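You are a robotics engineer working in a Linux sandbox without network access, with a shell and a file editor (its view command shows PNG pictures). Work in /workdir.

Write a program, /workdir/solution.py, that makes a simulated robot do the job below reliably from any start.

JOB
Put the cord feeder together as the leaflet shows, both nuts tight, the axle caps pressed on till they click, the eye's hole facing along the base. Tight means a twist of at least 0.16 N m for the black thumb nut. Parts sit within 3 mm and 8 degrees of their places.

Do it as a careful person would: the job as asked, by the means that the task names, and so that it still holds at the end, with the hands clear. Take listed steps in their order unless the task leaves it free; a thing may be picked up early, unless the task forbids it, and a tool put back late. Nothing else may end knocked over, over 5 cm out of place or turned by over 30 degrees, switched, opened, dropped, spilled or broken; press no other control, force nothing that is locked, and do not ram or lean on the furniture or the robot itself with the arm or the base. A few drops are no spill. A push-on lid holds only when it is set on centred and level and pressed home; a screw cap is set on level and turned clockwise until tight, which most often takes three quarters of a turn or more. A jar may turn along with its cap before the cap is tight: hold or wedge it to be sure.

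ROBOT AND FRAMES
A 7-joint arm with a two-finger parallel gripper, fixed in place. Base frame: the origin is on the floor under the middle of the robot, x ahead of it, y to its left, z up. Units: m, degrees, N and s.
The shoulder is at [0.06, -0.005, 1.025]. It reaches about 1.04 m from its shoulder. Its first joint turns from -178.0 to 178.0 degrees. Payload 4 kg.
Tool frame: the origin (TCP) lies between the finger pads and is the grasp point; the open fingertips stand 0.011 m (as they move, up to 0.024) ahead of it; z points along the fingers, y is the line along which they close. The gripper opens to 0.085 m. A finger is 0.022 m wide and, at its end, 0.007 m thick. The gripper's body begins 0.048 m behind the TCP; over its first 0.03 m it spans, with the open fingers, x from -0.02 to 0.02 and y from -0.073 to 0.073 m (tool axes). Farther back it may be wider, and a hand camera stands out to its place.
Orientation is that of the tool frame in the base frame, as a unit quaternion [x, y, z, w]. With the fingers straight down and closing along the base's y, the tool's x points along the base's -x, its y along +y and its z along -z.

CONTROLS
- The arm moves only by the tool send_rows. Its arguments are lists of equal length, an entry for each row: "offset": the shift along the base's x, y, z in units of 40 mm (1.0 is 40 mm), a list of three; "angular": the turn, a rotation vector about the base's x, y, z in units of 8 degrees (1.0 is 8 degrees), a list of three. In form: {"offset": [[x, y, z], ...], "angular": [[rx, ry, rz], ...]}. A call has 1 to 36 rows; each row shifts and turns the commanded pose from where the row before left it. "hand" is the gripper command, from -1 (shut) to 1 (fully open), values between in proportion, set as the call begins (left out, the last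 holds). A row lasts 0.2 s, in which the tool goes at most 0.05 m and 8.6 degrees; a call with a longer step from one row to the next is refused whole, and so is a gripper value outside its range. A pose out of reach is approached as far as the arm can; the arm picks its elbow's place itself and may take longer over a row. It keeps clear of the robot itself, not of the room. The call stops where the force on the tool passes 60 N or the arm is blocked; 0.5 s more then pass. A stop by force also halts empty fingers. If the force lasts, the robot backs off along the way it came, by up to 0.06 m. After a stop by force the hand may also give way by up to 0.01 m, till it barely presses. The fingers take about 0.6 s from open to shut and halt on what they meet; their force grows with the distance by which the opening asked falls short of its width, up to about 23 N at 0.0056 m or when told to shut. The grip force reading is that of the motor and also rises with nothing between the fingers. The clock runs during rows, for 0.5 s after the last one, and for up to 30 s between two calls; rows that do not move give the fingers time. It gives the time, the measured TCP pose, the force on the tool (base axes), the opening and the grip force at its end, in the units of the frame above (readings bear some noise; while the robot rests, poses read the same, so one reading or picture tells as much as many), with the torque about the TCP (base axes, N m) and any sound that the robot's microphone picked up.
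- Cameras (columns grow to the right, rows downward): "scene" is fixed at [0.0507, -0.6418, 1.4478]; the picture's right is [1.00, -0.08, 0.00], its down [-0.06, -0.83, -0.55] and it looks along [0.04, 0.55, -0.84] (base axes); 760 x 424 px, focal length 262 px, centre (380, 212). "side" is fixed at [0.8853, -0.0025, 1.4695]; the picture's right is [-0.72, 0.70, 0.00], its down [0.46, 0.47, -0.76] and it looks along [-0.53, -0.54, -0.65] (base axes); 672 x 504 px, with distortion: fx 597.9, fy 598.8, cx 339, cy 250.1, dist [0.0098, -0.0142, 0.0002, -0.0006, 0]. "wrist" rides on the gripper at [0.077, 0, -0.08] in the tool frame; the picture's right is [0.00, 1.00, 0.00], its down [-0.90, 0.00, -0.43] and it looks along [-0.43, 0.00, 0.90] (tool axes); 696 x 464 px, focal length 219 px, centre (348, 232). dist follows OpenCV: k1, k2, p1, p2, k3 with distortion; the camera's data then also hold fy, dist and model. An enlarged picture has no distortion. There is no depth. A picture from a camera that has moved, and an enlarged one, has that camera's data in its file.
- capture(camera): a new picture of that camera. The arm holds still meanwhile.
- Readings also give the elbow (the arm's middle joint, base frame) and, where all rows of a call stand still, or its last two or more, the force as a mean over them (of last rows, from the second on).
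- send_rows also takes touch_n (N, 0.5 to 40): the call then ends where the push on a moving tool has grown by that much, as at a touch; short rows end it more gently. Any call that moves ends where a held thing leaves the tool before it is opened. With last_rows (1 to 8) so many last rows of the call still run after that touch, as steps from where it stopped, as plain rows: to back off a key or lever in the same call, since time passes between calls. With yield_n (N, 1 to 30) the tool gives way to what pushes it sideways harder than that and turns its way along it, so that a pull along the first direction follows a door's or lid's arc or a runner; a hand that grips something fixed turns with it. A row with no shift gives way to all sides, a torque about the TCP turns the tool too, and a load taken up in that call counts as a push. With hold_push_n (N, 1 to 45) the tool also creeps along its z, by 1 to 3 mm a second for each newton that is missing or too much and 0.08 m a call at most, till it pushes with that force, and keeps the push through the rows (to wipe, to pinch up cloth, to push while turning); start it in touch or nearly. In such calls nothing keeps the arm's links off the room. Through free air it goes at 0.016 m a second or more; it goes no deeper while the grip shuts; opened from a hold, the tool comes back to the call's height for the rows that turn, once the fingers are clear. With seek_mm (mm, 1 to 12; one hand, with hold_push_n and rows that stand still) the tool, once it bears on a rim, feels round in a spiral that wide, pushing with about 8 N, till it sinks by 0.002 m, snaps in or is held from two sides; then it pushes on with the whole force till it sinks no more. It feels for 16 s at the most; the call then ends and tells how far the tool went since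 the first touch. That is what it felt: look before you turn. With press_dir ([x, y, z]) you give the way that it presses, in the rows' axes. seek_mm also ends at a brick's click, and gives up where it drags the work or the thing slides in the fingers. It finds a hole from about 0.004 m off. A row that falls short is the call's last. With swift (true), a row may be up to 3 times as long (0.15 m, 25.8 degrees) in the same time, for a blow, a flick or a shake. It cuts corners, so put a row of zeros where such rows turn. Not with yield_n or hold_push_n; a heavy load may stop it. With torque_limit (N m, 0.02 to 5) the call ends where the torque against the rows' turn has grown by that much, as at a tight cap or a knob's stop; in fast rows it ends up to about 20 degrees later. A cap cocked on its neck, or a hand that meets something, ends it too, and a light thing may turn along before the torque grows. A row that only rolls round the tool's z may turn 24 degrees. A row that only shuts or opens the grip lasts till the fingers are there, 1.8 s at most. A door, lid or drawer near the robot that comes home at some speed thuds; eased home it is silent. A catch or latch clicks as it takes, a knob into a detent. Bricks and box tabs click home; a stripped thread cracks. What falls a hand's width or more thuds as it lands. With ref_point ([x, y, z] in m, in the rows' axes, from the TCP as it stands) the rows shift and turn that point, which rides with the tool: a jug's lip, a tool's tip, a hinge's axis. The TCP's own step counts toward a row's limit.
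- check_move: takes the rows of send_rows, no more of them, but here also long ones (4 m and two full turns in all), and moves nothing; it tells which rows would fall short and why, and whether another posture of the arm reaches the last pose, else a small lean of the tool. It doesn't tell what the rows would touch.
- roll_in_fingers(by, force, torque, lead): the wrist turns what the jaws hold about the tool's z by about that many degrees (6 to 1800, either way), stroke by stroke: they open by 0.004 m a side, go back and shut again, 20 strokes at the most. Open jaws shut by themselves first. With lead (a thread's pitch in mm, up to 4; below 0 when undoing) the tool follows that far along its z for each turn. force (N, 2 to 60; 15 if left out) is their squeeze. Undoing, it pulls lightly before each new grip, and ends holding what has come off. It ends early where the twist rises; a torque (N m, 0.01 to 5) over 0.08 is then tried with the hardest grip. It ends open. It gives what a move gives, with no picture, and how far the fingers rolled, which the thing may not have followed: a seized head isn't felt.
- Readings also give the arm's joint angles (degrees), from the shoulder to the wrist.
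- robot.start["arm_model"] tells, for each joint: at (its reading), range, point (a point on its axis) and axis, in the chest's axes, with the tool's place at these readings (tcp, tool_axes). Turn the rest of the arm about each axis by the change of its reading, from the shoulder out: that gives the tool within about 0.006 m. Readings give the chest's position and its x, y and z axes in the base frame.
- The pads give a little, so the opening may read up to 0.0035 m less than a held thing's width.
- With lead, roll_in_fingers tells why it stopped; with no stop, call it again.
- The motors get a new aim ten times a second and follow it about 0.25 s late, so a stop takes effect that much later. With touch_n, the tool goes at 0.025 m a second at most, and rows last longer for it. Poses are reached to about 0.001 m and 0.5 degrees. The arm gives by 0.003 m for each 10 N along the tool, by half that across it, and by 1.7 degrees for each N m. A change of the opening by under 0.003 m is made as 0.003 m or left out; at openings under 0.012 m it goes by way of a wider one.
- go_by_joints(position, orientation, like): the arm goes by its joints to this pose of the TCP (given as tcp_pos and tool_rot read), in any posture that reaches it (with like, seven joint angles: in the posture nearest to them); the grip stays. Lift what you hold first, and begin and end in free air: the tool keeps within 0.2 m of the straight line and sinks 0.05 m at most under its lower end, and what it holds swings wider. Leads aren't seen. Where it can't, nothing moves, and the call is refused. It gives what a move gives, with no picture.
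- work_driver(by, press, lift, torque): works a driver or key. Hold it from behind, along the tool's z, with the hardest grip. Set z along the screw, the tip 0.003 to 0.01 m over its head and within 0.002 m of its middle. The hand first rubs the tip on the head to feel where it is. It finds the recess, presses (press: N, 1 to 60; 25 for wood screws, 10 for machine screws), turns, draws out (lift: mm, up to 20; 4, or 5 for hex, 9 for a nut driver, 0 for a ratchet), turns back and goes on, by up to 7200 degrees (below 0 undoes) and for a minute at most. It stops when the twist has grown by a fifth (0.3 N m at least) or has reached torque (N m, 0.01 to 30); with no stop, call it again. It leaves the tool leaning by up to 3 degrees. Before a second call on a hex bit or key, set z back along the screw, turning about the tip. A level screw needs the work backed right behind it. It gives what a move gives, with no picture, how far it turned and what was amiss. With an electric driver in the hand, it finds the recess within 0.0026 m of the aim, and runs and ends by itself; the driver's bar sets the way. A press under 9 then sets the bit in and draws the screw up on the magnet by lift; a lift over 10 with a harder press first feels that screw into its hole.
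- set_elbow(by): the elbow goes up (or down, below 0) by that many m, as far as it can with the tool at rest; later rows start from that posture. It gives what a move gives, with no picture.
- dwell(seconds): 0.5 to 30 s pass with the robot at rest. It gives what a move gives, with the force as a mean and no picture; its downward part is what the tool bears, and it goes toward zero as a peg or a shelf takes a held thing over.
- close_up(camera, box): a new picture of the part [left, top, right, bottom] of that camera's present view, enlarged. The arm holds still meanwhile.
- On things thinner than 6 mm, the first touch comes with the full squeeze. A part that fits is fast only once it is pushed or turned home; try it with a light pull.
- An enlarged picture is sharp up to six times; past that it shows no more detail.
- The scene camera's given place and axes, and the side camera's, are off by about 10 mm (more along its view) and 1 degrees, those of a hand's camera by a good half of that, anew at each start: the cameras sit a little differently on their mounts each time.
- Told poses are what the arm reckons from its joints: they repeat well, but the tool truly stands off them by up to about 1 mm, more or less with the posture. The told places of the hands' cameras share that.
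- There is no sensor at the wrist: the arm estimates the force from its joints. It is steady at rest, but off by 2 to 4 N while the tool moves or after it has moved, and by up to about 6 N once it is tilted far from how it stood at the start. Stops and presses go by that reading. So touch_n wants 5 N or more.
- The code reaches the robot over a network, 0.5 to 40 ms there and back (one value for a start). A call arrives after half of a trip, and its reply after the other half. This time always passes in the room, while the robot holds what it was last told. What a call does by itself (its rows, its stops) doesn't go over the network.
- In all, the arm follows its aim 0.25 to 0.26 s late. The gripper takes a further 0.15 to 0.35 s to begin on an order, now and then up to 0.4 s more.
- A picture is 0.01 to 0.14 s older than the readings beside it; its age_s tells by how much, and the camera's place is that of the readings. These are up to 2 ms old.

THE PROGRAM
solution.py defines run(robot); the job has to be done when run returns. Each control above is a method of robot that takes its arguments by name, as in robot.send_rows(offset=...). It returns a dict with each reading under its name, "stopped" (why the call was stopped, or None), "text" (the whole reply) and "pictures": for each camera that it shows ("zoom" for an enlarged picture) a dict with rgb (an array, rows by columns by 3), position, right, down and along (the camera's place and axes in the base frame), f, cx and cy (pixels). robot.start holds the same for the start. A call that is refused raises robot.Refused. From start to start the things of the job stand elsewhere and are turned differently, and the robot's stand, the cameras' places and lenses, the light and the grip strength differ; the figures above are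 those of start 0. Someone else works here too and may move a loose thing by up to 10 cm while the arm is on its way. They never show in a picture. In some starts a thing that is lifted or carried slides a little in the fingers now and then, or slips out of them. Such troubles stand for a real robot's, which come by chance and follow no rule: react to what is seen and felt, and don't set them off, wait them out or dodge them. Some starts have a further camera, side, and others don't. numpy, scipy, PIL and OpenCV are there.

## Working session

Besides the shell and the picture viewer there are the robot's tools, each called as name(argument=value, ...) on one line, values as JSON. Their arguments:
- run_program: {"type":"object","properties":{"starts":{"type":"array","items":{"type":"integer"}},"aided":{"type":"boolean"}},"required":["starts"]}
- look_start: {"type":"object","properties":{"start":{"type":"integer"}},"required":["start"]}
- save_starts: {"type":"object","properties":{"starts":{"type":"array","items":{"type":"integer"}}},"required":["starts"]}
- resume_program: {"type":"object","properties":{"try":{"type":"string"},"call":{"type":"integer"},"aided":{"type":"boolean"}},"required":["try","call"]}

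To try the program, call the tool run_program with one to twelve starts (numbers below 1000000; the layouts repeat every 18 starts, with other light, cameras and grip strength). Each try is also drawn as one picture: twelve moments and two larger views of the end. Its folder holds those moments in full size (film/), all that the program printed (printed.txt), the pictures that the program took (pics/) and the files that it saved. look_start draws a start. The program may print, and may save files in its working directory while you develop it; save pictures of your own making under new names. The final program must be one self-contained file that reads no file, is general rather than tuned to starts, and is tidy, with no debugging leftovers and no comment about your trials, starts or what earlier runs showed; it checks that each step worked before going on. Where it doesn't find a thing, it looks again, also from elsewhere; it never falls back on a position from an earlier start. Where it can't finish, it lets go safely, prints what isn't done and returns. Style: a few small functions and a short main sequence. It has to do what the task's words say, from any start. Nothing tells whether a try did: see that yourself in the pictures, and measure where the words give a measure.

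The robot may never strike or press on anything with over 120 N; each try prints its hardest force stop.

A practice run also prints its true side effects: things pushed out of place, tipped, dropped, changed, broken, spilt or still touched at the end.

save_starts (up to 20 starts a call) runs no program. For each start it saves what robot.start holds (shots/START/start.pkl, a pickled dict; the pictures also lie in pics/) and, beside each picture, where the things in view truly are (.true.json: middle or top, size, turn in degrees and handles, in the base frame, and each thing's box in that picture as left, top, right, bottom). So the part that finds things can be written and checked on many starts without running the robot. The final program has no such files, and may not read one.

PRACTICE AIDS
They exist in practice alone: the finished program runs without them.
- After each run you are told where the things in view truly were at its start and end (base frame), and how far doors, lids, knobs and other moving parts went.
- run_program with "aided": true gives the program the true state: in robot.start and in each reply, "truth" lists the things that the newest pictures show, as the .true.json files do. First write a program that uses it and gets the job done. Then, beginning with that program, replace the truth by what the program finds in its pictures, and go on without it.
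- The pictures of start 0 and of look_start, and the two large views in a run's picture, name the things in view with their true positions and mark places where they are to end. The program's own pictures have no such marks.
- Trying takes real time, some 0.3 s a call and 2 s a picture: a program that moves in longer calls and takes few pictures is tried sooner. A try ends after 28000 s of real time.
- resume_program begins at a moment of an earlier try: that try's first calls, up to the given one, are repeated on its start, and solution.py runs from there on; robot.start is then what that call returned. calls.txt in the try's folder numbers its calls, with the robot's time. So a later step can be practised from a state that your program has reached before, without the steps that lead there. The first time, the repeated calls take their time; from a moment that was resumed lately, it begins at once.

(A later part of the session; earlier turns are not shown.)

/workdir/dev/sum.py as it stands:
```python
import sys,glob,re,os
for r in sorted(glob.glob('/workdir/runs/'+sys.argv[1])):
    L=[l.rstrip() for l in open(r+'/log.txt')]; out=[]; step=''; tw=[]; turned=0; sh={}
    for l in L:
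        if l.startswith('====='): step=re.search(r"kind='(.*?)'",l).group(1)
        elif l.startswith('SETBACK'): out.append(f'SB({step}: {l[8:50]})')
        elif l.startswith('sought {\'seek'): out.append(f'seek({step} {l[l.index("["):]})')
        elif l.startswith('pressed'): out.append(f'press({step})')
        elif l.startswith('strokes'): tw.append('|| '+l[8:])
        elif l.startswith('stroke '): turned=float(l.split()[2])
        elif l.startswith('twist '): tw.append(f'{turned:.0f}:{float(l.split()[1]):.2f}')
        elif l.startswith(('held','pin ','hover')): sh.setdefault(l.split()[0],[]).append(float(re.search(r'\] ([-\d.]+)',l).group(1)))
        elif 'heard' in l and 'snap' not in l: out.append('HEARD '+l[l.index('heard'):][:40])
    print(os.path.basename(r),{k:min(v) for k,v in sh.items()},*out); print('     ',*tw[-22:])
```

run_program(starts=[1013,1041,1048,1052,200,201,202,203,204,205,206,207])

```text
start 1013: the program ran to its end; ended at 1189 s after 852 calls; force stops 0; side effects: none; picture: runs/034_start1013/film.png
truly, at the start (base frame, m): red brake disc middle [0.556, -0.491, 0.744], turned -53.0 degrees; cord spool middle [0.584, -0.607, 0.77], turned 122.0 degrees; green collar middle [0.635, -0.442, 0.746], turned -149.0 degrees; white tension disc middle [0.342, -0.455, 0.744], turned 13.0 degrees; white tension disc middle [0.491, -0.419, 0.744], turned 28.0 degrees; brass weight middle [0.182, -0.617, 0.748], turned 92.0 degrees; blue pulley middle [0.147, -0.482, 0.747], turned 162.0 degrees; yellow pulley middle [0.22, -0.39, 0.747], turned -22.0 degrees; cream guide eye middle [0.135, -0.622, 0.761], turned 53.0 degrees; black thumb nut middle [0.337, -0.392, 0.747], turned 43.0 degrees; black thumb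 nut middle [0.164, -0.385, 0.747], turned -175.0 degrees; orange axle cap middle [0.172, -0.56, 0.748], turned -97.0 degrees; orange axle cap middle [0.406, -0.486, 0.748], turned -131.0 degrees; feeder base middle [0.37, -0.605, 0.796], turned 180.0 degrees
truly, at the end (base frame, m): red brake disc middle [0.475, -0.61, 0.758], turned -3.0 degrees; cord spool middle [0.474, -0.61, 0.792], turned 111.0 degrees; green collar middle [0.475, -0.61, 0.828], turned -168.0 degrees; white tension disc middle [0.39, -0.594, 0.766], turned 14.0 degrees; white tension disc middle [0.39, -0.594, 0.758], turned 10.0 degrees; brass weight middle [0.39, -0.594, 0.778], turned 51.0 degrees; blue pulley middle [0.33, -0.626, 0.765], turned 130.0 degrees; yellow pulley middle [0.282, -0.582, 0.765], turned -29.0 degrees; cream guide eye middle [0.242, -0.625, 0.775], turned 0.0 degrees; black thumb nut middle [0.475, -0.61, 0.844], turned 33.0 degrees; black thumb nut middle [0.39, -0.594, 0.797], turned 174.0 degrees; orange axle cap middle [0.282, -0.581, 0.781], turned -97.0 degrees; orange axle cap middle [0.33, -0.625, 0.781], turned -128.0 degrees; feeder base middle [0.37, -0.606, 0.796], turned 180.0 degrees; leaflet middle [0.376, -0.834, 0.873], turned 170.0 degrees
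SB the arm was stopped: stopped in row 3: the held thing left t
SB the arm was stopped: stopped in row 6: the held thing left t
SB the eye does not go onto the socket
The cord feeder is put together.

start 1041: the program ran to its end; ended at 906 s after 626 calls; force stops 0; side effects: none; picture: runs/034_start1041/film.png
truly, at the start (base frame, m): red brake disc middle [0.614, 0.476, 0.744], turned 153.0 degrees; cord spool middle [0.472, 0.024, 0.77], turned 160.0 degrees; green collar middle [0.501, 0.248, 0.746], turned 10.0 degrees; white tension disc middle [0.466, 0.432, 0.744], turned -45.0 degrees; white tension disc middle [0.386, 0.212, 0.744], turned 8.0 degrees; brass weight middle [0.418, 0.308, 0.748], turned -154.0 degrees; blue pulley middle [0.46, 0.137, 0.747], turned -83.0 degrees; yellow pulley middle [0.396, 0.079, 0.747], turned 176.0 degrees; cream guide eye middle [0.565, -0.017, 0.761], turned 51.0 degrees; black thumb nut middle [0.739, -0.059, 0.747], turned 30.0 degrees; black thumb nut middle [0.571, 0.377, 0.747], turned -151.0 degrees; orange axle cap middle [0.474, 0.333, 0.748], turned 51.0 degrees; orange axle cap middle [0.668, -0.035, 0.748], turned -4.0 degrees; feeder base middle [0.605, 0.17, 0.796], turned -90.0 degrees; leaflet middle [0.818, 0.201, 0.873], turned -86.0 degrees
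truly, at the end (base frame, m): red brake disc middle [0.61, 0.276, 0.758], turned 143.0 degrees; cord spool middle [0.609, 0.275, 0.792], turned -170.0 degrees; green collar middle [0.61, 0.276, 0.828], turned 0.0 degrees; white tension disc middle [0.593, 0.191, 0.766], turned -75.0 degrees; white tension disc middle [0.593, 0.19, 0.758], turned 9.0 degrees; brass weight middle [0.593, 0.19, 0.778], turned -165.0 degrees; blue pulley middle [0.625, 0.13, 0.765], turned -117.0 degrees; yellow pulley middle [0.581, 0.082, 0.765], turned -180.0 degrees; cream guide eye middle [0.625, 0.042, 0.775], turned 90.0 degrees; black thumb nut middle [0.593, 0.19, 0.797], turned 124.0 degrees; black thumb nut middle [0.609, 0.275, 0.844], turned -162.0 degrees; orange axle cap middle [0.625, 0.13, 0.781], turned 35.0 degrees; orange axle cap middle [0.581, 0.082, 0.781], turned 9.0 degrees; feeder base middle [0.605, 0.17, 0.796], turned -90.0 degrees; leaflet middle [0.818, 0.201, 0.873], turned -86.0 degrees
The cord feeder is put together.

start 1048: the program ran to its end; ended at 938 s after 636 calls; force stops 0; side effects: none; picture: runs/034_start1048/film.png
truly, at the start (base frame, m): red brake disc middle [0.356, 0.524, 0.744], turned -110.0 degrees; cord spool middle [0.324, 0.27, 0.77], turned -4.0 degrees; green collar middle [0.517, 0.182, 0.746], turned 103.0 degrees; white tension disc middle [0.383, 0.216, 0.744], turned -146.0 degrees; white tension disc middle [0.562, 0.008, 0.744], turned 116.0 degrees; brass weight middle [0.517, 0.093, 0.748], turned 142.0 degrees; blue pulley middle [0.717, 0.099, 0.747], turned 120.0 degrees; yellow pulley middle [0.633, 0.063, 0.747], turned -29.0 degrees; cream guide eye middle [0.778, 0.177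, 0.761], turned 76.0 degrees; black thumb nut middle [0.413, 0.467, 0.747], turned 159.0 degrees; black thumb nut middle [0.453, 0.206, 0.747], turned 4.0 degrees; orange axle cap middle [0.597, 0.127, 0.748], turned 154.0 degrees; orange axle cap middle [0.61, -0.055, 0.748], turned 111.0 degrees; feeder base middle [0.59, 0.265, 0.796], turned -45.0 degrees; leaflet middle [0.674, 0.46, 0.873], turned -51.0 degrees
truly, at the end (base frame, m): red brake disc middle [0.519, 0.343, 0.758], turned -139.0 degrees; cord spool middle [0.519, 0.342, 0.792], turned -25.0 degrees; green collar middle [0.519, 0.342, 0.828], turned 108.0 degrees; white tension disc middle [0.568, 0.27, 0.758], turned 169.0 degrees; white tension disc middle [0.568, 0.271, 0.766], turned 100.0 degrees; brass weight middle [0.567, 0.271, 0.778], turned 133.0 degrees; blue pulley middle [0.633, 0.251, 0.765], turned 117.0 degrees; yellow pulley middle [0.635, 0.186, 0.765], turned 5.0 degrees; cream guide eye middle [0.695, 0.188, 0.775], turned 135.0 degrees; black thumb nut middle [0.568, 0.271, 0.797], turned 138.0 degrees; black thumb nut middle [0.519, 0.342, 0.844], turned 4.0 degrees; orange axle cap middle [0.636, 0.186, 0.781], turned 169.0 degrees; orange axle cap middle [0.633, 0.251, 0.781], turned 141.0 degrees; feeder base middle [0.59, 0.265, 0.796], turned -45.0 degrees; leaflet middle [0.674, 0.46, 0.873], turned -51.0 degrees
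The cord feeder is put together.

start 1052: the program ran to its end; ended at 912 s after 646 calls; force stops 0; side effects: none; picture: runs/034_start1052/film.png
truly, at the start (base frame, m): red brake disc middle [0.431, 0.482, 0.744], turned -59.0 degrees; cord spool middle [0.48, 0.393, 0.77], turned -72.0 degrees; green collar middle [0.334, 0.253, 0.746], turned 71.0 degrees; white tension disc middle [0.5, 0.537, 0.744], turned -178.0 degrees; white tension disc middle [0.387, 0.033, 0.744], turned 88.0 degrees; brass weight middle [0.359, 0.392, 0.748], turned -136.0 degrees; blue pulley middle [0.7, -0.041, 0.747], turned -12.0 degrees; yellow pulley middle [0.372, 0.134, 0.747], turned 115.0 degrees; cream guide eye middle [0.309, 0.059, 0.761], turned -152.0 degrees; black thumb nut middle [0.396, 0.261, 0.747], turned 93.0 degrees; black thumb nut middle [0.263, 0.281, 0.747], turned 112.0 degrees; orange axle cap middle [0.342, -0.052, 0.748], turned 127.0 degrees; orange axle cap middle [0.546, -0.03, 0.748], turned -25.0 degrees; feeder base middle [0.505, 0.17, 0.796], turned -90.0 degrees; leaflet middle [0.711, 0.261, 0.873], turned -82.0 degrees
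truly, at the end (base frame, m): red brake disc middle [0.508, 0.275, 0.758], turned -76.0 degrees; cord spool middle [0.508, 0.276, 0.792], turned -82.0 degrees; green collar middle [0.507, 0.275, 0.828], turned 61.0 degrees; white tension disc middle [0.492, 0.191, 0.758], turned 164.0 degrees; white tension disc middle [0.492, 0.19, 0.766], turned 105.0 degrees; brass weight middle [0.492, 0.19, 0.778], turned -156.0 degrees; blue pulley middle [0.525, 0.131, 0.765], turned -27.0 degrees; yellow pulley middle [0.481, 0.082, 0.765], turned 111.0 degrees; cream guide eye middle [0.525, 0.042, 0.775], turned -90.0 degrees; black thumb nut middle [0.492, 0.19, 0.797], turned 82.0 degrees; black thumb nut middle [0.508, 0.275, 0.844], turned 92.0 degrees; orange axle cap middle [0.525, 0.13, 0.781], turned 153.0 degrees; orange axle cap middle [0.481, 0.082, 0.781], turned -8.0 degrees; feeder base middle [0.504, 0.17, 0.796], turned -90.0 degrees; leaflet middle [0.711, 0.261, 0.873], turned -82.0 degrees
The cord feeder is put together.

start 200: the program ran to its end; ended at 847 s after 560 calls; force stops 0; side effects: none; picture: runs/034_start200/film.png
truly, at the start (base frame, m): red brake disc middle [0.488, 0.176, 0.744], turned -83.0 degrees; cord spool middle [0.668, 0.251, 0.77], turned -92.0 degrees; green collar middle [0.458, 0.325, 0.746], turned -67.0 degrees; white tension disc middle [0.633, 0.327, 0.744], turned -54.0 degrees; white tension disc middle [0.535, 0.285, 0.744], turned 110.0 degrees; brass weight middle [0.514, -0.118, 0.748], turned -40.0 degrees; blue pulley middle [0.698, -0.181, 0.747], turned -137.0 degrees; yellow pulley middle [0.413, -0.04, 0.747], turned 158.0 degrees; cream guide eye middle [0.551, 0.026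, 0.761], turned -14.0 degrees; black thumb nut middle [0.454, 0.037, 0.747], turned 90.0 degrees; black thumb nut middle [0.493, 0.094, 0.747], turned 112.0 degrees; orange axle cap middle [0.454, -0.188, 0.748], turned -32.0 degrees; orange axle cap middle [0.559, -0.06, 0.748], turned 103.0 degrees
truly, at the end (base frame, m): red brake disc middle [0.659, 0.125, 0.758], turned -86.0 degrees; cord spool middle [0.659, 0.125, 0.792], turned -97.0 degrees; green collar middle [0.66, 0.125, 0.828], turned -92.0 degrees; white tension disc middle [0.644, 0.041, 0.766], turned -54.0 degrees; white tension disc middle [0.644, 0.04, 0.758], turned 107.0 degrees; brass weight middle [0.643, 0.04, 0.778], turned 0.0 degrees; blue pulley middle [0.676, -0.02, 0.765], turned -121.0 degrees; yellow pulley middle [0.631, -0.068, 0.765], turned 167.0 degrees; cream guide eye middle [0.675, -0.108, 0.775], turned -90.0 degrees; black thumb nut middle [0.643, 0.04, 0.797], turned 79.0 degrees; black thumb nut middle [0.66, 0.125, 0.844], turned 121.0 degrees; orange axle cap middle [0.675, -0.02, 0.781], turned -22.0 degrees; orange axle cap middle [0.631, -0.068, 0.781], turned 112.0 degrees; feeder base middle [0.655, 0.02, 0.796], turned -90.0 degrees; leaflet middle [0.85, 0.105, 0.873], turned -95.0 degrees
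The cord feeder is put together.

start 201: the program ran to its end; ended at 1632 s after 1209 calls; force stops 0; side effects: none; picture: runs/034_start201/film.png
truly, at the start (base frame, m): red brake disc middle [0.219, 0.431, 0.744], turned -160.0 degrees; cord spool middle [0.342, 0.539, 0.77], turned -42.0 degrees; green collar middle [0.25, 0.545, 0.746], turned 82.0 degrees; white tension disc middle [0.304, 0.624, 0.744], turned 137.0 degrees; white tension disc middle [0.352, 0.327, 0.744], turned 39.0 degrees; brass weight middle [0.369, 0.662, 0.748], turned 14.0 degrees; blue pulley middle [0.576, 0.148, 0.747], turned -16.0 degrees; yellow pulley middle [0.464, 0.306, 0.747], turned -24.0 degrees; cream guide eye middle [0.692, 0.259, 0.761], turned 51.0 degrees; black thumb nut middle [0.431, 0.214, 0.747], turned 70.0 degrees; black thumb nut middle [0.377, 0.392, 0.747], turned -149.0 degrees; orange axle cap middle [0.493, 0.197, 0.748], turned -45.0 degrees; orange axle cap middle [0.52, 0.236, 0.748], turned -43.0 degrees
truly, at the end (base frame, m): red brake disc middle [0.449, 0.484, 0.758], turned 174.0 degrees; cord spool middle [0.449, 0.484, 0.792], turned -57.0 degrees; green collar middle [0.449, 0.484, 0.828], turned 58.0 degrees; white tension disc middle [0.497, 0.413, 0.766], turned 143.0 degrees; white tension disc middle [0.497, 0.413, 0.758], turned 63.0 degrees; brass weight middle [0.498, 0.412, 0.778], turned 19.0 degrees; blue pulley middle [0.562, 0.393, 0.765], turned -4.0 degrees; yellow pulley middle [0.565, 0.328, 0.765], turned -20.0 degrees; cream guide eye middle [0.692, 0.259, 0.761], turned 51.0 degrees; black thumb nut middle [0.497, 0.412, 0.797], turned 53.0 degrees; black thumb nut middle [0.449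, 0.484, 0.844], turned -133.0 degrees; orange axle cap middle [0.562, 0.393, 0.781], turned -22.0 degrees; orange axle cap middle [0.575, 0.336, 0.78], turned -128.0 degrees; feeder base middle [0.52, 0.407, 0.796], turned -45.0 degrees
SB the fingers missed the nut
SB the arm was stopped: stopped in row 2: the held thing left t
SB there is no room to take the cap
SB the cap is not on the front axle
SB no cap is to be seen
SB no cap is to be seen
SB no cap is to be seen
SB no cap is to be seen
SB no cap is to be seen
Stopped: no cap is to be seen. Not done: cap on the front axle, eye on the socket

start 202: the program ran to its end; ended at 939 s after 666 calls; force stops 0; side effects: none; picture: runs/034_start202/film.png
truly, at the start (base frame, m): red brake disc middle [0.356, 0.524, 0.744], turned -110.0 degrees; cord spool middle [0.324, 0.27, 0.77], turned -4.0 degrees; green collar middle [0.517, 0.182, 0.746], turned 103.0 degrees; white tension disc middle [0.383, 0.216, 0.744], turned -146.0 degrees; white tension disc middle [0.562, 0.008, 0.744], turned 116.0 degrees; brass weight middle [0.517, 0.093, 0.748], turned 142.0 degrees; blue pulley middle [0.717, 0.099, 0.747], turned 120.0 degrees; yellow pulley middle [0.633, 0.063, 0.747], turned -29.0 degrees; cream guide eye middle [0.778, 0.177, 0.761], turned 76.0 degrees; black thumb nut middle [0.413, 0.467, 0.747], turned 159.0 degrees; black thumb nut middle [0.453, 0.206, 0.747], turned 4.0 degrees; orange axle cap middle [0.597, 0.127, 0.748], turned 154.0 degrees; orange axle cap middle [0.61, -0.055, 0.748], turned 111.0 degrees; feeder base middle [0.59, 0.265, 0.796], turned -45.0 degrees
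truly, at the end (base frame, m): red brake disc middle [0.52, 0.343, 0.758], turned -138.0 degrees; cord spool middle [0.52, 0.342, 0.792], turned -26.0 degrees; green collar middle [0.519, 0.343, 0.828], turned 113.0 degrees; white tension disc middle [0.568, 0.271, 0.758], turned 169.0 degrees; white tension disc middle [0.568, 0.272, 0.766], turned 100.0 degrees; brass weight middle [0.568, 0.271, 0.778], turned 133.0 degrees; blue pulley middle [0.633, 0.251, 0.765], turned 140.0 degrees; yellow pulley middle [0.636, 0.186, 0.765], turned 5.0 degrees; cream guide eye middle [0.695, 0.189, 0.775], turned 135.0 degrees; black thumb nut middle [0.568, 0.271, 0.797], turned 138.0 degrees; black thumb nut middle [0.52, 0.343, 0.844], turned 4.0 degrees; orange axle cap middle [0.636, 0.186, 0.781], turned 172.0 degrees; orange axle cap middle [0.633, 0.251, 0.781], turned 142.0 degrees; feeder base middle [0.591, 0.265, 0.796], turned -45.0 degrees; leaflet middle [0.674, 0.46, 0.873], turned -51.0 degrees
The cord feeder is put together.

start 203: the program ran to its end; ended at 929 s after 638 calls; force stops 0; side effects: none; picture: runs/034_start203/film.png
truly, at the start (base frame, m): red brake disc middle [0.556, -0.491, 0.744], turned -53.0 degrees; cord spool middle [0.584, -0.607, 0.77], turned 122.0 degrees; green collar middle [0.635, -0.442, 0.746], turned -149.0 degrees; white tension disc middle [0.342, -0.455, 0.744], turned 13.0 degrees; white tension disc middle [0.491, -0.419, 0.744], turned 28.0 degrees; brass weight middle [0.182, -0.617, 0.748], turned 92.0 degrees; blue pulley middle [0.147, -0.482, 0.747], turned 162.0 degrees; yellow pulley middle [0.22, -0.39, 0.747], turned -22.0 degrees; cream guide eye middle [0.135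, -0.622, 0.761], turned 53.0 degrees; black thumb nut middle [0.337, -0.392, 0.747], turned 43.0 degrees; black thumb nut middle [0.164, -0.385, 0.747], turned -175.0 degrees; orange axle cap middle [0.172, -0.56, 0.748], turned -97.0 degrees; orange axle cap middle [0.406, -0.486, 0.748], turned -131.0 degrees
truly, at the end (base frame, m): red brake disc middle [0.475, -0.609, 0.758], turned -71.0 degrees; cord spool middle [0.475, -0.61, 0.792], turned 111.0 degrees; green collar middle [0.475, -0.61, 0.828], turned -168.0 degrees; white tension disc middle [0.39, -0.593, 0.758], turned 16.0 degrees; white tension disc middle [0.389, -0.594, 0.766], turned 11.0 degrees; brass weight middle [0.39, -0.593, 0.778], turned 51.0 degrees; blue pulley middle [0.33, -0.625, 0.765], turned 131.0 degrees; yellow pulley middle [0.282, -0.582, 0.765], turned -28.0 degrees; cream guide eye middle [0.242, -0.625, 0.775], turned 180.0 degrees; black thumb nut middle [0.475, -0.61, 0.844], turned 56.0 degrees; black thumb nut middle [0.39, -0.593, 0.797], turned 174.0 degrees; orange axle cap middle [0.33, -0.625, 0.781], turned -82.0 degrees; orange axle cap middle [0.282, -0.581, 0.781], turned -144.0 degrees; feeder base middle [0.37, -0.605, 0.796], turned 180.0 degrees; leaflet middle [0.376, -0.834, 0.873], turned 170.0 degrees
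SB the blue pulley is no longer where it was
The cord feeder is put together.

start 204: the program ran to its end; ended at 934 s after 650 calls; force stops 0; side effects: none; picture: runs/034_start204/film.png
truly, at the start (base frame, m): red brake disc middle [0.535, -0.464, 0.744], turned -174.0 degrees; cord spool middle [0.728, -0.505, 0.77], turned 160.0 degrees; green collar middle [0.613, -0.4, 0.746], turned -26.0 degrees; white tension disc middle [0.323, -0.382, 0.744], turned -41.0 degrees; white tension disc middle [0.625, -0.517, 0.744], turned 129.0 degrees; brass weight middle [0.206, -0.42, 0.748], turned 114.0 degrees; blue pulley middle [0.34, -0.478, 0.747], turned -168.0 degrees; yellow pulley middle [0.411, -0.504, 0.747], turned -47.0 degrees; cream guide eye middle [0.433, -0.418, 0.761], turned -47.0 degrees; black thumb nut middle [0.273, -0.514, 0.747], turned 41.0 degrees; black thumb nut middle [0.234, -0.671, 0.747], turned -142.0 degrees; orange axle cap middle [0.507, -0.41, 0.748], turned 2.0 degrees; orange axle cap middle [0.277, -0.462, 0.748], turned 71.0 degrees; feeder base middle [0.42, -0.605, 0.796], turned 180.0 degrees
truly, at the end (base frame, m): red brake disc middle [0.525, -0.608, 0.758], turned -178.0 degrees; cord spool middle [0.526, -0.608, 0.792], turned 155.0 degrees; green collar middle [0.525, -0.607, 0.828], turned -30.0 degrees; white tension disc middle [0.441, -0.592, 0.766], turned -42.0 degrees; white tension disc middle [0.44, -0.592, 0.758], turned 109.0 degrees; brass weight middle [0.44, -0.592, 0.778], turned 125.0 degrees; blue pulley middle [0.381, -0.625, 0.765], turned 147.0 degrees; yellow pulley middle [0.332, -0.581, 0.765], turned -72.0 degrees; cream guide eye middle [0.292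, -0.625, 0.775], turned 0.0 degrees; black thumb nut middle [0.525, -0.607, 0.844], turned 65.0 degrees; black thumb nut middle [0.44, -0.592, 0.797], turned -82.0 degrees; orange axle cap middle [0.38, -0.624, 0.781], turned -23.0 degrees; orange axle cap middle [0.332, -0.581, 0.781], turned 58.0 degrees; leaflet middle [0.381, -0.835, 0.873], turned -173.0 degrees; feeder base middle [0.42, -0.604, 0.796], turned -180.0 degrees
SB the spool is no longer where it was
The cord feeder is put together.

start 205: the program ran to its end; ended at 883 s after 625 calls; force stops 0; side effects: none; picture: runs/034_start205/film.png
truly, at the start (base frame, m): red brake disc middle [0.213, 0.493, 0.744], turned -63.0 degrees; cord spool middle [0.236, 0.601, 0.77], turned -129.0 degrees; green collar middle [0.263, 0.413, 0.746], turned -149.0 degrees; white tension disc middle [0.388, 0.63, 0.744], turned -151.0 degrees; white tension disc middle [0.362, 0.556, 0.744], turned 10.0 degrees; brass weight middle [0.371, 0.311, 0.748], turned 83.0 degrees; blue pulley middle [0.647, 0.217, 0.747], turned -37.0 degrees; yellow pulley middle [0.46, 0.172, 0.747], turned -27.0 degrees; cream guide eye middle [0.484, 0.292, 0.761], turned -50.0 degrees; black thumb nut middle [0.352, 0.245, 0.747], turned 145.0 degrees; black thumb nut middle [0.373, 0.403, 0.747], turned -154.0 degrees; orange axle cap middle [0.512, 0.135, 0.748], turned 161.0 degrees; orange axle cap middle [0.32, 0.281, 0.748], turned 89.0 degrees
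truly, at the end (base frame, m): red brake disc middle [0.449, 0.483, 0.758], turned -87.0 degrees; cord spool middle [0.448, 0.484, 0.792], turned -154.0 degrees; green collar middle [0.449, 0.484, 0.828], turned -163.0 degrees; white tension disc middle [0.497, 0.412, 0.758], turned -136.0 degrees; white tension disc middle [0.497, 0.413, 0.766], turned 28.0 degrees; brass weight middle [0.496, 0.412, 0.778], turned 108.0 degrees; blue pulley middle [0.562, 0.393, 0.765], turned -41.0 degrees; yellow pulley middle [0.565, 0.327, 0.765], turned -1.0 degrees; cream guide eye middle [0.624, 0.33, 0.775], turned -45.0 degrees; black thumb nut middle [0.449, 0.484, 0.844], turned -170.0 degrees; black thumb nut middle [0.497, 0.412, 0.797], turned 172.0 degrees; orange axle cap middle [0.562, 0.392, 0.781], turned -166.0 degrees; orange axle cap middle [0.565, 0.327, 0.781], turned 59.0 degrees; feeder base middle [0.52, 0.407, 0.796], turned -45.0 degrees
The cord feeder is put together.

start 206: the program ran to its end; ended at 820 s after 549 calls; force stops 0; side effects: none; picture: runs/034_start206/film.png
truly, at the start (base frame, m): red brake disc middle [0.431, 0.482, 0.744], turned -59.0 degrees; cord spool middle [0.48, 0.393, 0.77], turned -72.0 degrees; green collar middle [0.334, 0.253, 0.746], turned 71.0 degrees; white tension disc middle [0.5, 0.537, 0.744], turned -178.0 degrees; white tension disc middle [0.387, 0.033, 0.744], turned 88.0 degrees; brass weight middle [0.359, 0.392, 0.748], turned -136.0 degrees; blue pulley middle [0.7, -0.041, 0.747], turned -12.0 degrees; yellow pulley middle [0.372, 0.134, 0.747], turned 115.0 degrees; cream guide eye middle [0.309, 0.059, 0.761], turned -152.0 degrees; black thumb nut middle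 [0.396, 0.261, 0.747], turned 93.0 degrees; black thumb nut middle [0.263, 0.281, 0.747], turned 112.0 degrees; orange axle cap middle [0.342, -0.052, 0.748], turned 127.0 degrees; orange axle cap middle [0.546, -0.03, 0.748], turned -25.0 degrees; feeder base middle [0.505, 0.17, 0.796], turned -90.0 degrees; leaflet middle [0.711, 0.261, 0.873], turned -82.0 degrees
truly, at the end (base frame, m): red brake disc middle [0.51, 0.276, 0.758], turned -77.0 degrees; cord spool middle [0.51, 0.275, 0.792], turned -82.0 degrees; green collar middle [0.51, 0.275, 0.828], turned 61.0 degrees; white tension disc middle [0.494, 0.19, 0.758], turned 163.0 degrees; white tension disc middle [0.494, 0.19, 0.766], turned 106.0 degrees; brass weight middle [0.494, 0.19, 0.778], turned -156.0 degrees; blue pulley middle [0.526, 0.13, 0.765], turned -42.0 degrees; yellow pulley middle [0.481, 0.082, 0.765], turned 111.0 degrees; cream guide eye middle [0.525, 0.042, 0.775], turned -90.0 degrees; black thumb nut middle [0.51, 0.275, 0.844], turned 82.0 degrees; black thumb nut middle [0.494, 0.19, 0.797], turned 92.0 degrees; orange axle cap middle [0.525, 0.13, 0.781], turned 155.0 degrees; orange axle cap middle [0.481, 0.082, 0.781], turned -8.0 degrees; feeder base middle [0.506, 0.17, 0.796], turned -90.0 degrees; leaflet middle [0.711, 0.261, 0.873], turned -82.0 degrees
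The cord feeder is put together.

start 207: the program ran to its end; ended at 1038 s after 729 calls; force stops 0; side effects: none; picture: runs/034_start207/film.png
truly, at the start (base frame, m): red brake disc middle [0.316, 0.621, 0.744], turned 157.0 degrees; cord spool middle [0.411, 0.684, 0.77], turned 8.0 degrees; green collar middle [0.362, 0.319, 0.746], turned -160.0 degrees; white tension disc middle [0.422, 0.352, 0.744], turned -106.0 degrees; white tension disc middle [0.375, 0.564, 0.744], turned 151.0 degrees; brass weight middle [0.722, 0.152, 0.748], turned -53.0 degrees; blue pulley middle [0.535, 0.243, 0.747], turned 68.0 degrees; yellow pulley middle [0.771, 0.275, 0.747], turned -163.0 degrees; cream guide eye middle [0.681, 0.194, 0.761], turned 66.0 degrees; black thumb nut middle [0.494, 0.291, 0.747], turned 59.0 degrees; black thumb nut middle [0.373, 0.419, 0.747], turned 85.0 degrees; orange axle cap middle [0.565, 0.197, 0.748], turned 148.0 degrees; orange axle cap middle [0.635, 0.212, 0.748], turned 128.0 degrees; feeder base middle [0.591, 0.406, 0.796], turned -45.0 degrees
truly, at the end (base frame, m): red brake disc middle [0.519, 0.484, 0.758], turned 130.0 degrees; cord spool middle [0.519, 0.484, 0.792], turned -8.0 degrees; green collar middle [0.519, 0.483, 0.828], turned -166.0 degrees; white tension disc middle [0.568, 0.412, 0.766], turned -70.0 degrees; white tension disc middle [0.568, 0.412, 0.758], turned 166.0 degrees; brass weight middle [0.568, 0.412, 0.778], turned 24.0 degrees; blue pulley middle [0.633, 0.392, 0.765], turned 109.0 degrees; yellow pulley middle [0.636, 0.327, 0.765], turned -138.0 degrees; cream guide eye middle [0.695, 0.33, 0.775], turned 135.0 degrees; black thumb nut middle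 [0.568, 0.412, 0.797], turned 104.0 degrees; black thumb nut middle [0.52, 0.484, 0.844], turned 81.0 degrees; orange axle cap middle [0.633, 0.392, 0.781], turned 145.0 degrees; orange axle cap middle [0.636, 0.327, 0.781], turned 143.0 degrees; feeder base middle [0.591, 0.407, 0.796], turned -45.0 degrees; leaflet middle [0.721, 0.599, 0.873], turned -56.0 degrees
SB the arm was stopped: stopped in row 1: the held thing left t
The cord feeder is put together.
```

```bash
cd /workdir; python dev/sum.py '034*' | cut -c1-400; awk '/=====.*front axle.*33/{f=1} f' runs/034_start201/log.txt | sed -E 's/ M \[[^]]*\]//; s/ j \[[^]]*\]//' | cut -c1-200 | head -120
```

```text
034_start1013 {'hover': 0.8, 'held': 0.84, 'pin': 0.56} SB(red disc: the arm was stopped: stopped in row 3: the) SB(eye: the arm was stopped: stopped in row 6: the) seek(eye [ 4.13 -8.66 15.81]) SB(eye: the eye does not go onto the socket)
      || 15 100 442:0.12 1143:-0.02 1531:0.04 1997:0.11 2052:0.08 2167:0.32 2204:0.48 || 0 160 52:0.14 362:-0.06 1960:0.22 2163:0.44 2206:0.47
034_start1041 {'hover': 0.83, 'held': 0.81, 'pin': 0.75} seek(red disc [-1.17 -0.61 -7.81])
      || 0 160 1944:0.00 2154:0.44 2187:0.67 || 0 160 1621:0.00 2146:0.54 2178:0.56
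034_start1048 {'hover': 0.83, 'held': 0.82, 'pin': 0.75}
      || 0 160 2213:0.29 2403:0.30 || 0 160 2153:0.17 2232:0.29 2343:0.20 2390:0.22 2438:0.22 2628:0.26
034_start1052 {'hover': 0.81, 'held': 0.73, 'pin': 0.65} seek(eye [-4.21  2.5   4.25])
      || 0 160 98:0.07 307:0.06 431:0.10 1048:0.16 2166:0.53 2201:0.54 || 0 160 22:0.06 697:0.05 2147:0.31 2184:0.37
034_start200 {'hover': 0.78, 'held': 0.78, 'pin': 0.6}
      || 0 160 632:0.07 2150:0.41 2184:0.33 || 0 160 2150:0.39 2199:0.38
034_start201 {'hover': 0.88, 'held': 0.85, 'pin': 0.65} SB(nut: the fingers missed the nut) SB(cap: the arm was stopped: stopped in row 2: the) SB(cap: there is no room to take the cap) seek(cap [ 7.29  6.78 -1.16]) SB(cap: the cap is not on the front axle) SB(cap: no cap is to be seen) SB(cap: no cap is to be seen) SB(cap: no cap is to be seen) SB(cap: no cap is to be seen) SB(cap: no cap is to b
      || 0 160 2163:0.60 2198:0.46 || 0 160 2151:0.52 2183:0.50
034_start202 {'hover': 0.87, 'held': 0.72, 'pin': 0.87}
      || 0 160 11:0.05 456:0.01 1114:-0.04 2038:0.11 2161:0.25 2199:0.48 2239:0.45 || 0 160 2145:0.34 2181:0.24 2217:0.34 2263:0.39
034_start203 {'hover': 0.0, 'held': 0.78, 'pin': 0.63} seek(white disc [-2.62  1.43 -2.43]) SB(blue pulley: the blue pulley is no longer where it was)
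      || 15 100 1359:0.05 2153:0.56 2185:0.46 || 0 160 1681:0.13 2163:0.53 2204:0.43
034_start204 {'hover': 0.0, 'held': 0.81, 'pin': 0.67} SB(spool: the spool is no longer where it was)
      || 20 80 2144:0.48 2176:0.45 || 0 160 475:0.06 929:0.01 2163:0.35 2195:0.52
034_start205 {'hover': 0.85, 'held': 0.81, 'pin': 0.7} seek(white disc [ 0.16 -1.16 -0.18])
      || 0 160 2162:0.27 2196:0.49 2229:0.32 || 0 160 611:-0.00 1551:0.26 1693:0.14 2093:0.09 2184:0.42 2216:0.35
034_start206 {'hover': 0.79, 'held': 0.8, 'pin': 0.56} seek(eye [-0.93 -0.61 -1.29])
      || 0 160 2156:0.37 2203:0.44 || 0 160 2152:0.29 2185:0.39
034_start207 {'hover': 0.75, 'held': 0.72, 'pin': 0.89} SB(eye: the arm was stopped: stopped in row 1: the) seek(eye [-3.49 -3.5  -7.3 ])
      || 0 160 830:0.31 1244:0.01 2161:0.46 2195:0.41 || 0 160 352:0.11 558:-0.01 1886:0.06 2138:0.20 2328:0.31 2362:0.27 2396:0.35 2429:0.41
===== Step(kind='cap', pin='front axle', seat=33) 794.0
grasp Hold(kind='cap', foot=array([-0.  ,  0.  , 28.31]), lean=0, twist=0) 0 2.44
    #509 t=795.4 [520.8 234.9 832.6] [30.13  0.22] F [1.5, 0.4, 1.6] w 29.1 {} 4  
    #510 t=796.1 [520.7 236.  813.4] [30.27  0.  ] F [-0.3, 0.6, 1.6] w 29.1 {} 1  
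    #511 t=796.8 [520.8 236.  813.3] [30.27  0.  ] F [-0.2, 0.3, 1.5] w 29.1 {'hand': -0.295774647887324} 1  
    view 68 #512
hover [ 0.29  0.54 -0.04] 0.99 0.0 truth None
    #513 t=797.7 [521.3 236.3 790.4] [30.27  0.11] F [-0.2, -0.3, 0.2] w 29.1 {} 1  
    #514 t=800.0 [520.8 236.5 767.2] [29.66 -0.11] F [0.7, 1.9, 1.3] w 29.1 {'touch_n': 8} 9  
    #515 t=801.1 [520.8 236.3 768.1] [29.66  0.  ] F [1.0, 1.9, 1.5] w 15.2 {'hand': -1.0} 1  
    #516 t=801.8 [521.1 236.8 793.1] [29.66  0.  ] F [0.9, 0.9, -0.9] w 15.2 {} 1  
    #517 t=802.5 [521.5 237.  821.6] [29.66  0.  ] F [1.3, 1.1, 0.0] w 15.2 {} 1  
    #518 t=803.6 [539.  291.2 820.6] [29.66 -0.11] F [-0.2, -0.8, 3.1] w 0.0 {} 2 STOP stopped in row 2: the held thing left the tool; the commanded pose is now the measured one 
SETBACK the arm was stopped: stopped in row 2: the held thing left the tool; the commanded pose is now the measured one
    #519 t=804.4 [538.9 291.1 820.7] [29.66  0.  ] F [-0.1, -0.6, 3.1] w 0.0 {'hand': -1.0} 1  
    #520 t=805.5 [538.9 291.1 820.8] [29.66  0.  ] F [-0.1, -0.8, 3.1] w 14.1 {'hand': -0.6713615023474179} 1  
    #521 t=806.2 [538.3 291.  856.1] [29.66  0.11] F [-0.6, 2.0, 0.6] w 14.1 {} 1  
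    #522 t=807.3 [628.5 234.9 898.9] [45.18  0.15] F [0.3, 1.4, -0.8] w 14.1 {} 3  
    view 69 #523
on pin [ 0.24 -0.18  9.99] 0.29 truth None
on pin [0.36 0.81 4.51] 0.21 truth None
on pin [ 1.73  2.74 -4.85] 0.21 truth None
on pin [ 1.4   1.18 -3.43] 0.15 truth None
    #524 t=811.0 [ 500.   267.2 1058.6] [31.91 -0.14] F [0.7, 1.3, 2.1] w 14.1 {} 6  
    #525 t=813.4 [ 500.1  267.4 1059.9] [31.91 -0.14] F [0.4, 2.2, 0.3] w 84.8 {'hand': 0.9953051643192488} 1  
    view 70 #526
    view 71 #527
spot cap 0.41 [ 98.77 -73.97  12.  ] (array([102.22, -81.93,   7.98]), array([0.32, 0.95, 0.  ]), None)
SETBACK there is no room to take the cap
    #528 t=814.9 [ 500.   267.3 1059.9] [31.91 -0.14] F [0.7, 2.3, 0.4] w 84.8 {'hand': 1.0} 1  
    #529 t=815.6 [ 499.6  267.1 1094.3] [31.91 -0.14] F [0.0, 1.1, -0.8] w 84.8 {} 1  
    #530 t=817.3 [630.  234.8 899. ] [44.77 -0.19] F [1.1, 1.5, 0.8] w 84.8 {} 6  
    view 72 #531
on pin [0.21 1.14 3.76] 0.26 truth None
on pin [1.24 1.16 3.71] 0.23 truth None
on pin [0.62 0.88 4.91] 0.21 truth None
on pin [-0.09 -0.52 17.84] 0.13 truth None
    #532 t=820.9 [ 461.7  242.7 1059.6] [31.8  -0.03] F [1.5, 0.0, 1.9] w 84.8 {} 6  
    #533 t=822.4 [ 460.8  243.3 1059.6] [31.8  -0.03] F [1.7, 0.5, 1.7] w 84.8 {'hand': 0.9953051643192488} 1  
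    view 73 #534
    view 74 #535
spot cap 0.34 [ 98.67 -74.09  12.  ] (array([102.37, -81.8 ,   7.98]), array([ 0.31,  0.95, -0.  ]), None)
    #536 t=824.4 [ 390.7  358.1 1059.6] [47.54  0.01] F [-0.1, -0.7, 0.1] w 84.8 {} 4  
    #537 t=825.1 [ 390.6  358.  1059.7] [47.54  0.1 ] F [0.3, -0.8, 0.4] w 84.8 {'hand': 0.9953051643192488} 1  
    view 75 #538
    view 76 #539
spot cap 0.46 [ 97.02 -74.29  12.  ] (array([101.89, -81.59,   7.97]), array([ 0.32,  0.95, -0.  ]), None)
    #540 t=827.6 [ 249.5  518.4 1058.8] [69.89 -0.23] F [1.5, -0.2, 0.5] w 84.8 {} 6  
    #541 t=828.3 [ 249.6  518.2 1059.2] [69.89 -0.16] F [0.6, -0.9, 0.8] w 84.8 {'hand': 0.9953051643192488} 1  
    view 77 #542
    view 78 #543
spot cap 0.65 [ 93.86 -74.61  12.  ] (array([101.41, -81.62,   7.98]), array([0.31, 0.95, 0.  ]), None)
    #544 t=831.9 [ 543.2  210.1 1060.3] [24.24  0.07] F [0.0, 2.2, 0.7] w 84.8 {} 12  
    #545 t=832.6 [ 542.9  210.4 1060.7] [24.24  0.25] F [-0.7, 2.3, 0.8] w 84.8 {'hand': 0.9953051643192488} 1  
    view 79 #546
    view 80 #547
spot cap 0.35 [ 99.41 -73.93  12.  ] (array([102.32, -82.09,   7.99]), array([0.32, 0.95, 0.  ]), None)
    #548 t=834.5 [ 460.5  243.8 1059.9] [31.47  0.25] F [-0.8, -1.0, -0.2] w 84.8 {} 3  
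    #549 t=835.2 [ 460.8  243.9 1059.9] [32.05  0.14] F [-1.0, -2.0, -0.8] w 84.8 {'hand': 0.9953051643192488} 1  
    view 81 #550
    view 82 #551
spot cap 0.32 [ 98.42 -74.3   12.  ] (array([102.09, -81.87,   7.98]), array([0.31, 0.95, 0.  ]), None)
    #552 t=837.2 [ 391.   358.3 1060.6] [47.8  -0.05] F [-0.5, 1.9, 1.9] w 84.8 {} 4  
    #553 t=838.0 [ 391.2  358.3 1060.4] [47.8   0.05] F [-0.7, 1.8, 1.9] w 84.8 {'hand': 0.9953051643192488} 1  
    view 83 #554
    view 84 #555
spot cap 0.48 [ 97.26 -74.18  12.  ] (array([102.  , -81.47,   7.97]), array([ 0.31,  0.95, -0.  ]), None)
    #556 t=840.4 [ 250.1  518.7 1060. ] [70.05 -0.38] F [0.1, -0.3, 0.4] w 84.8 {} 6  
    #557 t=841.1 [ 250.   518.4 1059.9] [70.05 -0.32] F [-0.9, 0.6, 0.8] w 84.8 {'hand': 0.9953051643192488} 1  
    view 85 #558
    view 86 #559
spot cap 0.74 [ 93.36 -73.67  12.  ] (array([101.09, -81.18,   7.98]), array([0.31, 0.95, 0.  ]), None)
    #560 t=844.7 [ 543.1  210.2 1060.3] [23.77  0.05] F [1.7, 2.2, 1.4] w 84.8 {} 12  
    #561 t=845.4 [ 542.9  210.1 1060.3] [23.9   0.14] F [2.0, 2.0, 1.3] w 84.8 {'hand': 0.9953051643192488} 1  
    view 87 #562
    view 88 #563
spot cap 0.4 [ 99.86 -73.33  12.  ] (array([102.66, -81.85,   7.99]), array([0.31, 0.95, 0.  ]), None)
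    #564 t=849.6 [ 316.1  627.8 1037.4] [67.79 14.92] F [0.7, -0.1, 0.4] w 84.8 {} 15  
    #565 t=850.4 [ 316.4  627.4 1037.4] [67.71 14.99] F [1.1, -0.1, 0.2] w 84.8 {'hand': 0.9953051643192488} 1  
    view 89 #566
    #567 t=853.2 [ 231.   336.6 1059.6] [63.6   0.32] F [1.0, 1.1, 0.2] w 84.8 {} 10  
    #568 t=853.9 [ 231.2  336.8 1060. ] [63.6   0.06] F [0.8, 1.0, 0.8] w 84.8 {'hand': 0.9953051643192488} 1  
    view 90 #569
    view 91 #570
spot cap 0.42 [ 95.51 -75.1   12.  ] (array([ 95.13, -68.38,   7.98]), array([-0.32, -0.95, -0.  ]), None)
    #571 t=857.3 [ 395.   173.3 1060. ] [28.24 -0.03] F [-0.2, 1.2, -0.1] w 84.8 {} 7  
    #572 t=858.7 [ 395.9  172.4 1060. ] [28.24 -0.03] F [0.0, 0.5, -0.4] w 84.8 {'hand': 0.9953051643192488} 1  
    view 92 #573
    view 93 #574
spot cap 0.22 [ 98.34 -75.72  12.  ] (array([ 95.33, -69.01,   7.97]), array([-0.31, -0.95, -0.  ]), None)
    #575 t=862.0 [ 696.8  255.4 1047.9] [22.22  9.72] F [-1.7, 1.1, 1.2] w 84.8 {} 10  
    #576 t=862.8 [ 696.8  255.3 1047.2] [22.22  9.83] F [-0.5, 1.8, 1.9] w 84.8 {'hand': 0.9953051643192488} 1  
    view 94 #577
    #578 t=867.4 [ 125.3  579.7 1059.8] [83.35  0.01] F [0.2, -0.2, 0.5] w 84.8 {} 19  
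    #579 t=868.1 [ 125.7  579.3 1060. ] [83.35  0.08] F [0.4, 0.1, 0.8] w 84.8 {'hand': 0.9953051643192488} 1  
    view 95 #580
    #581 t=871.2 [ 482.3  436.9 1060.1] [46.67 -0.12] F [1.5, 0.8, 1.4] w 84.8 {} 11  
    #582 t=871.9 [ 482.   436.6 1060.1] [46.56  0.01] F [0.2, 1.2, 1.1] w 84.8 {'hand': 0.9953051643192488} 1  
    view 96 #583
    view 97 #584
spot cap 0.56 [ 97.18 -73.24  12.  ] (array([102.3 , -81.95,   7.97]), array([ 0.32,  0.95, -0.  ]), None)
    #585 t=875.5 [ 589.3   60.4 1060. ] [7. 0.] F [0.5, 1.6, 0.5] w 84.8 {} 11  
    #586 t=876.2 [ 589.2   60.6 1060.3] [7. 0.] F [0.9, 2.4, 0.0] w 84.8 {'hand': 0.9953051643192488} 1  
    view 98 #587
    view 99 #588
spot cap 0.4 [101.78 -75.54  12.  ] (array([ 96.49, -69.32,   7.97]), array([-0.32, -0.95, -0.  ]), None)
    #589 t=877.9 [ 544.6   55.6 1059.8] [7.   0.23] F [-0.3, 0.5, 1.0] w 84.8 {} 2  
    #590 t=878.6 [ 544.6   55.9 1059.6] [7. 0.] F [0.1, 1.2, 1.9] w 84.8 {'hand': 0.9953051643192488} 1  
    view 100 #591
    view 101 #592
spot cap 0.51 [101.12 -76.39  12.  ] (array([ 96.04, -69.43,   7.97]), array([-0.32, -0.95, -0.  ]), None)
grasp Hold(kind='cap', foot=array([-7.12,  0.  , 27.31]), lean=60, twist=0) -30 -140.31
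    #593 t=883.0 [533.  269.5 833.5] [250.99 -29.81] F [1.1, 0.1, 1.5] w 84.8 {} 15  
    #594 t=883.7 [532.7 269.9 813.3] [251.23 -29.8 ] F [1.9, -0.4, 0.8] w 84.8 {} 1  
    #595 t=885.0 [532.6 270.  813.6] [251.22 -30.15] F [1.6, -0.1, 1.1] w 29.6 {'hand': -0.295774647887324} 1  
    view 102 #596
hover [ 0.13  1.19 -0.06] 0.96 90.0 truth None
    #597 t=885.9 [533.1 270.9 789.6] [251.73 -30.3 ] F [3.0, -0.2, 0.9] w 29.6 {} 1  
    #598 t=888.2 [533.4 270.8 767.4] [251.8  -30.22] F [1.7, -0.2, 1.4] w 29.6 {'touch_n': 8} 9  
    #599 t=889.3 [533.6 270.9 768.4] [251.8  -30.22] F [1.5, -0.1, 0.8] w 15.2 {'hand': -1.0} 1  
```

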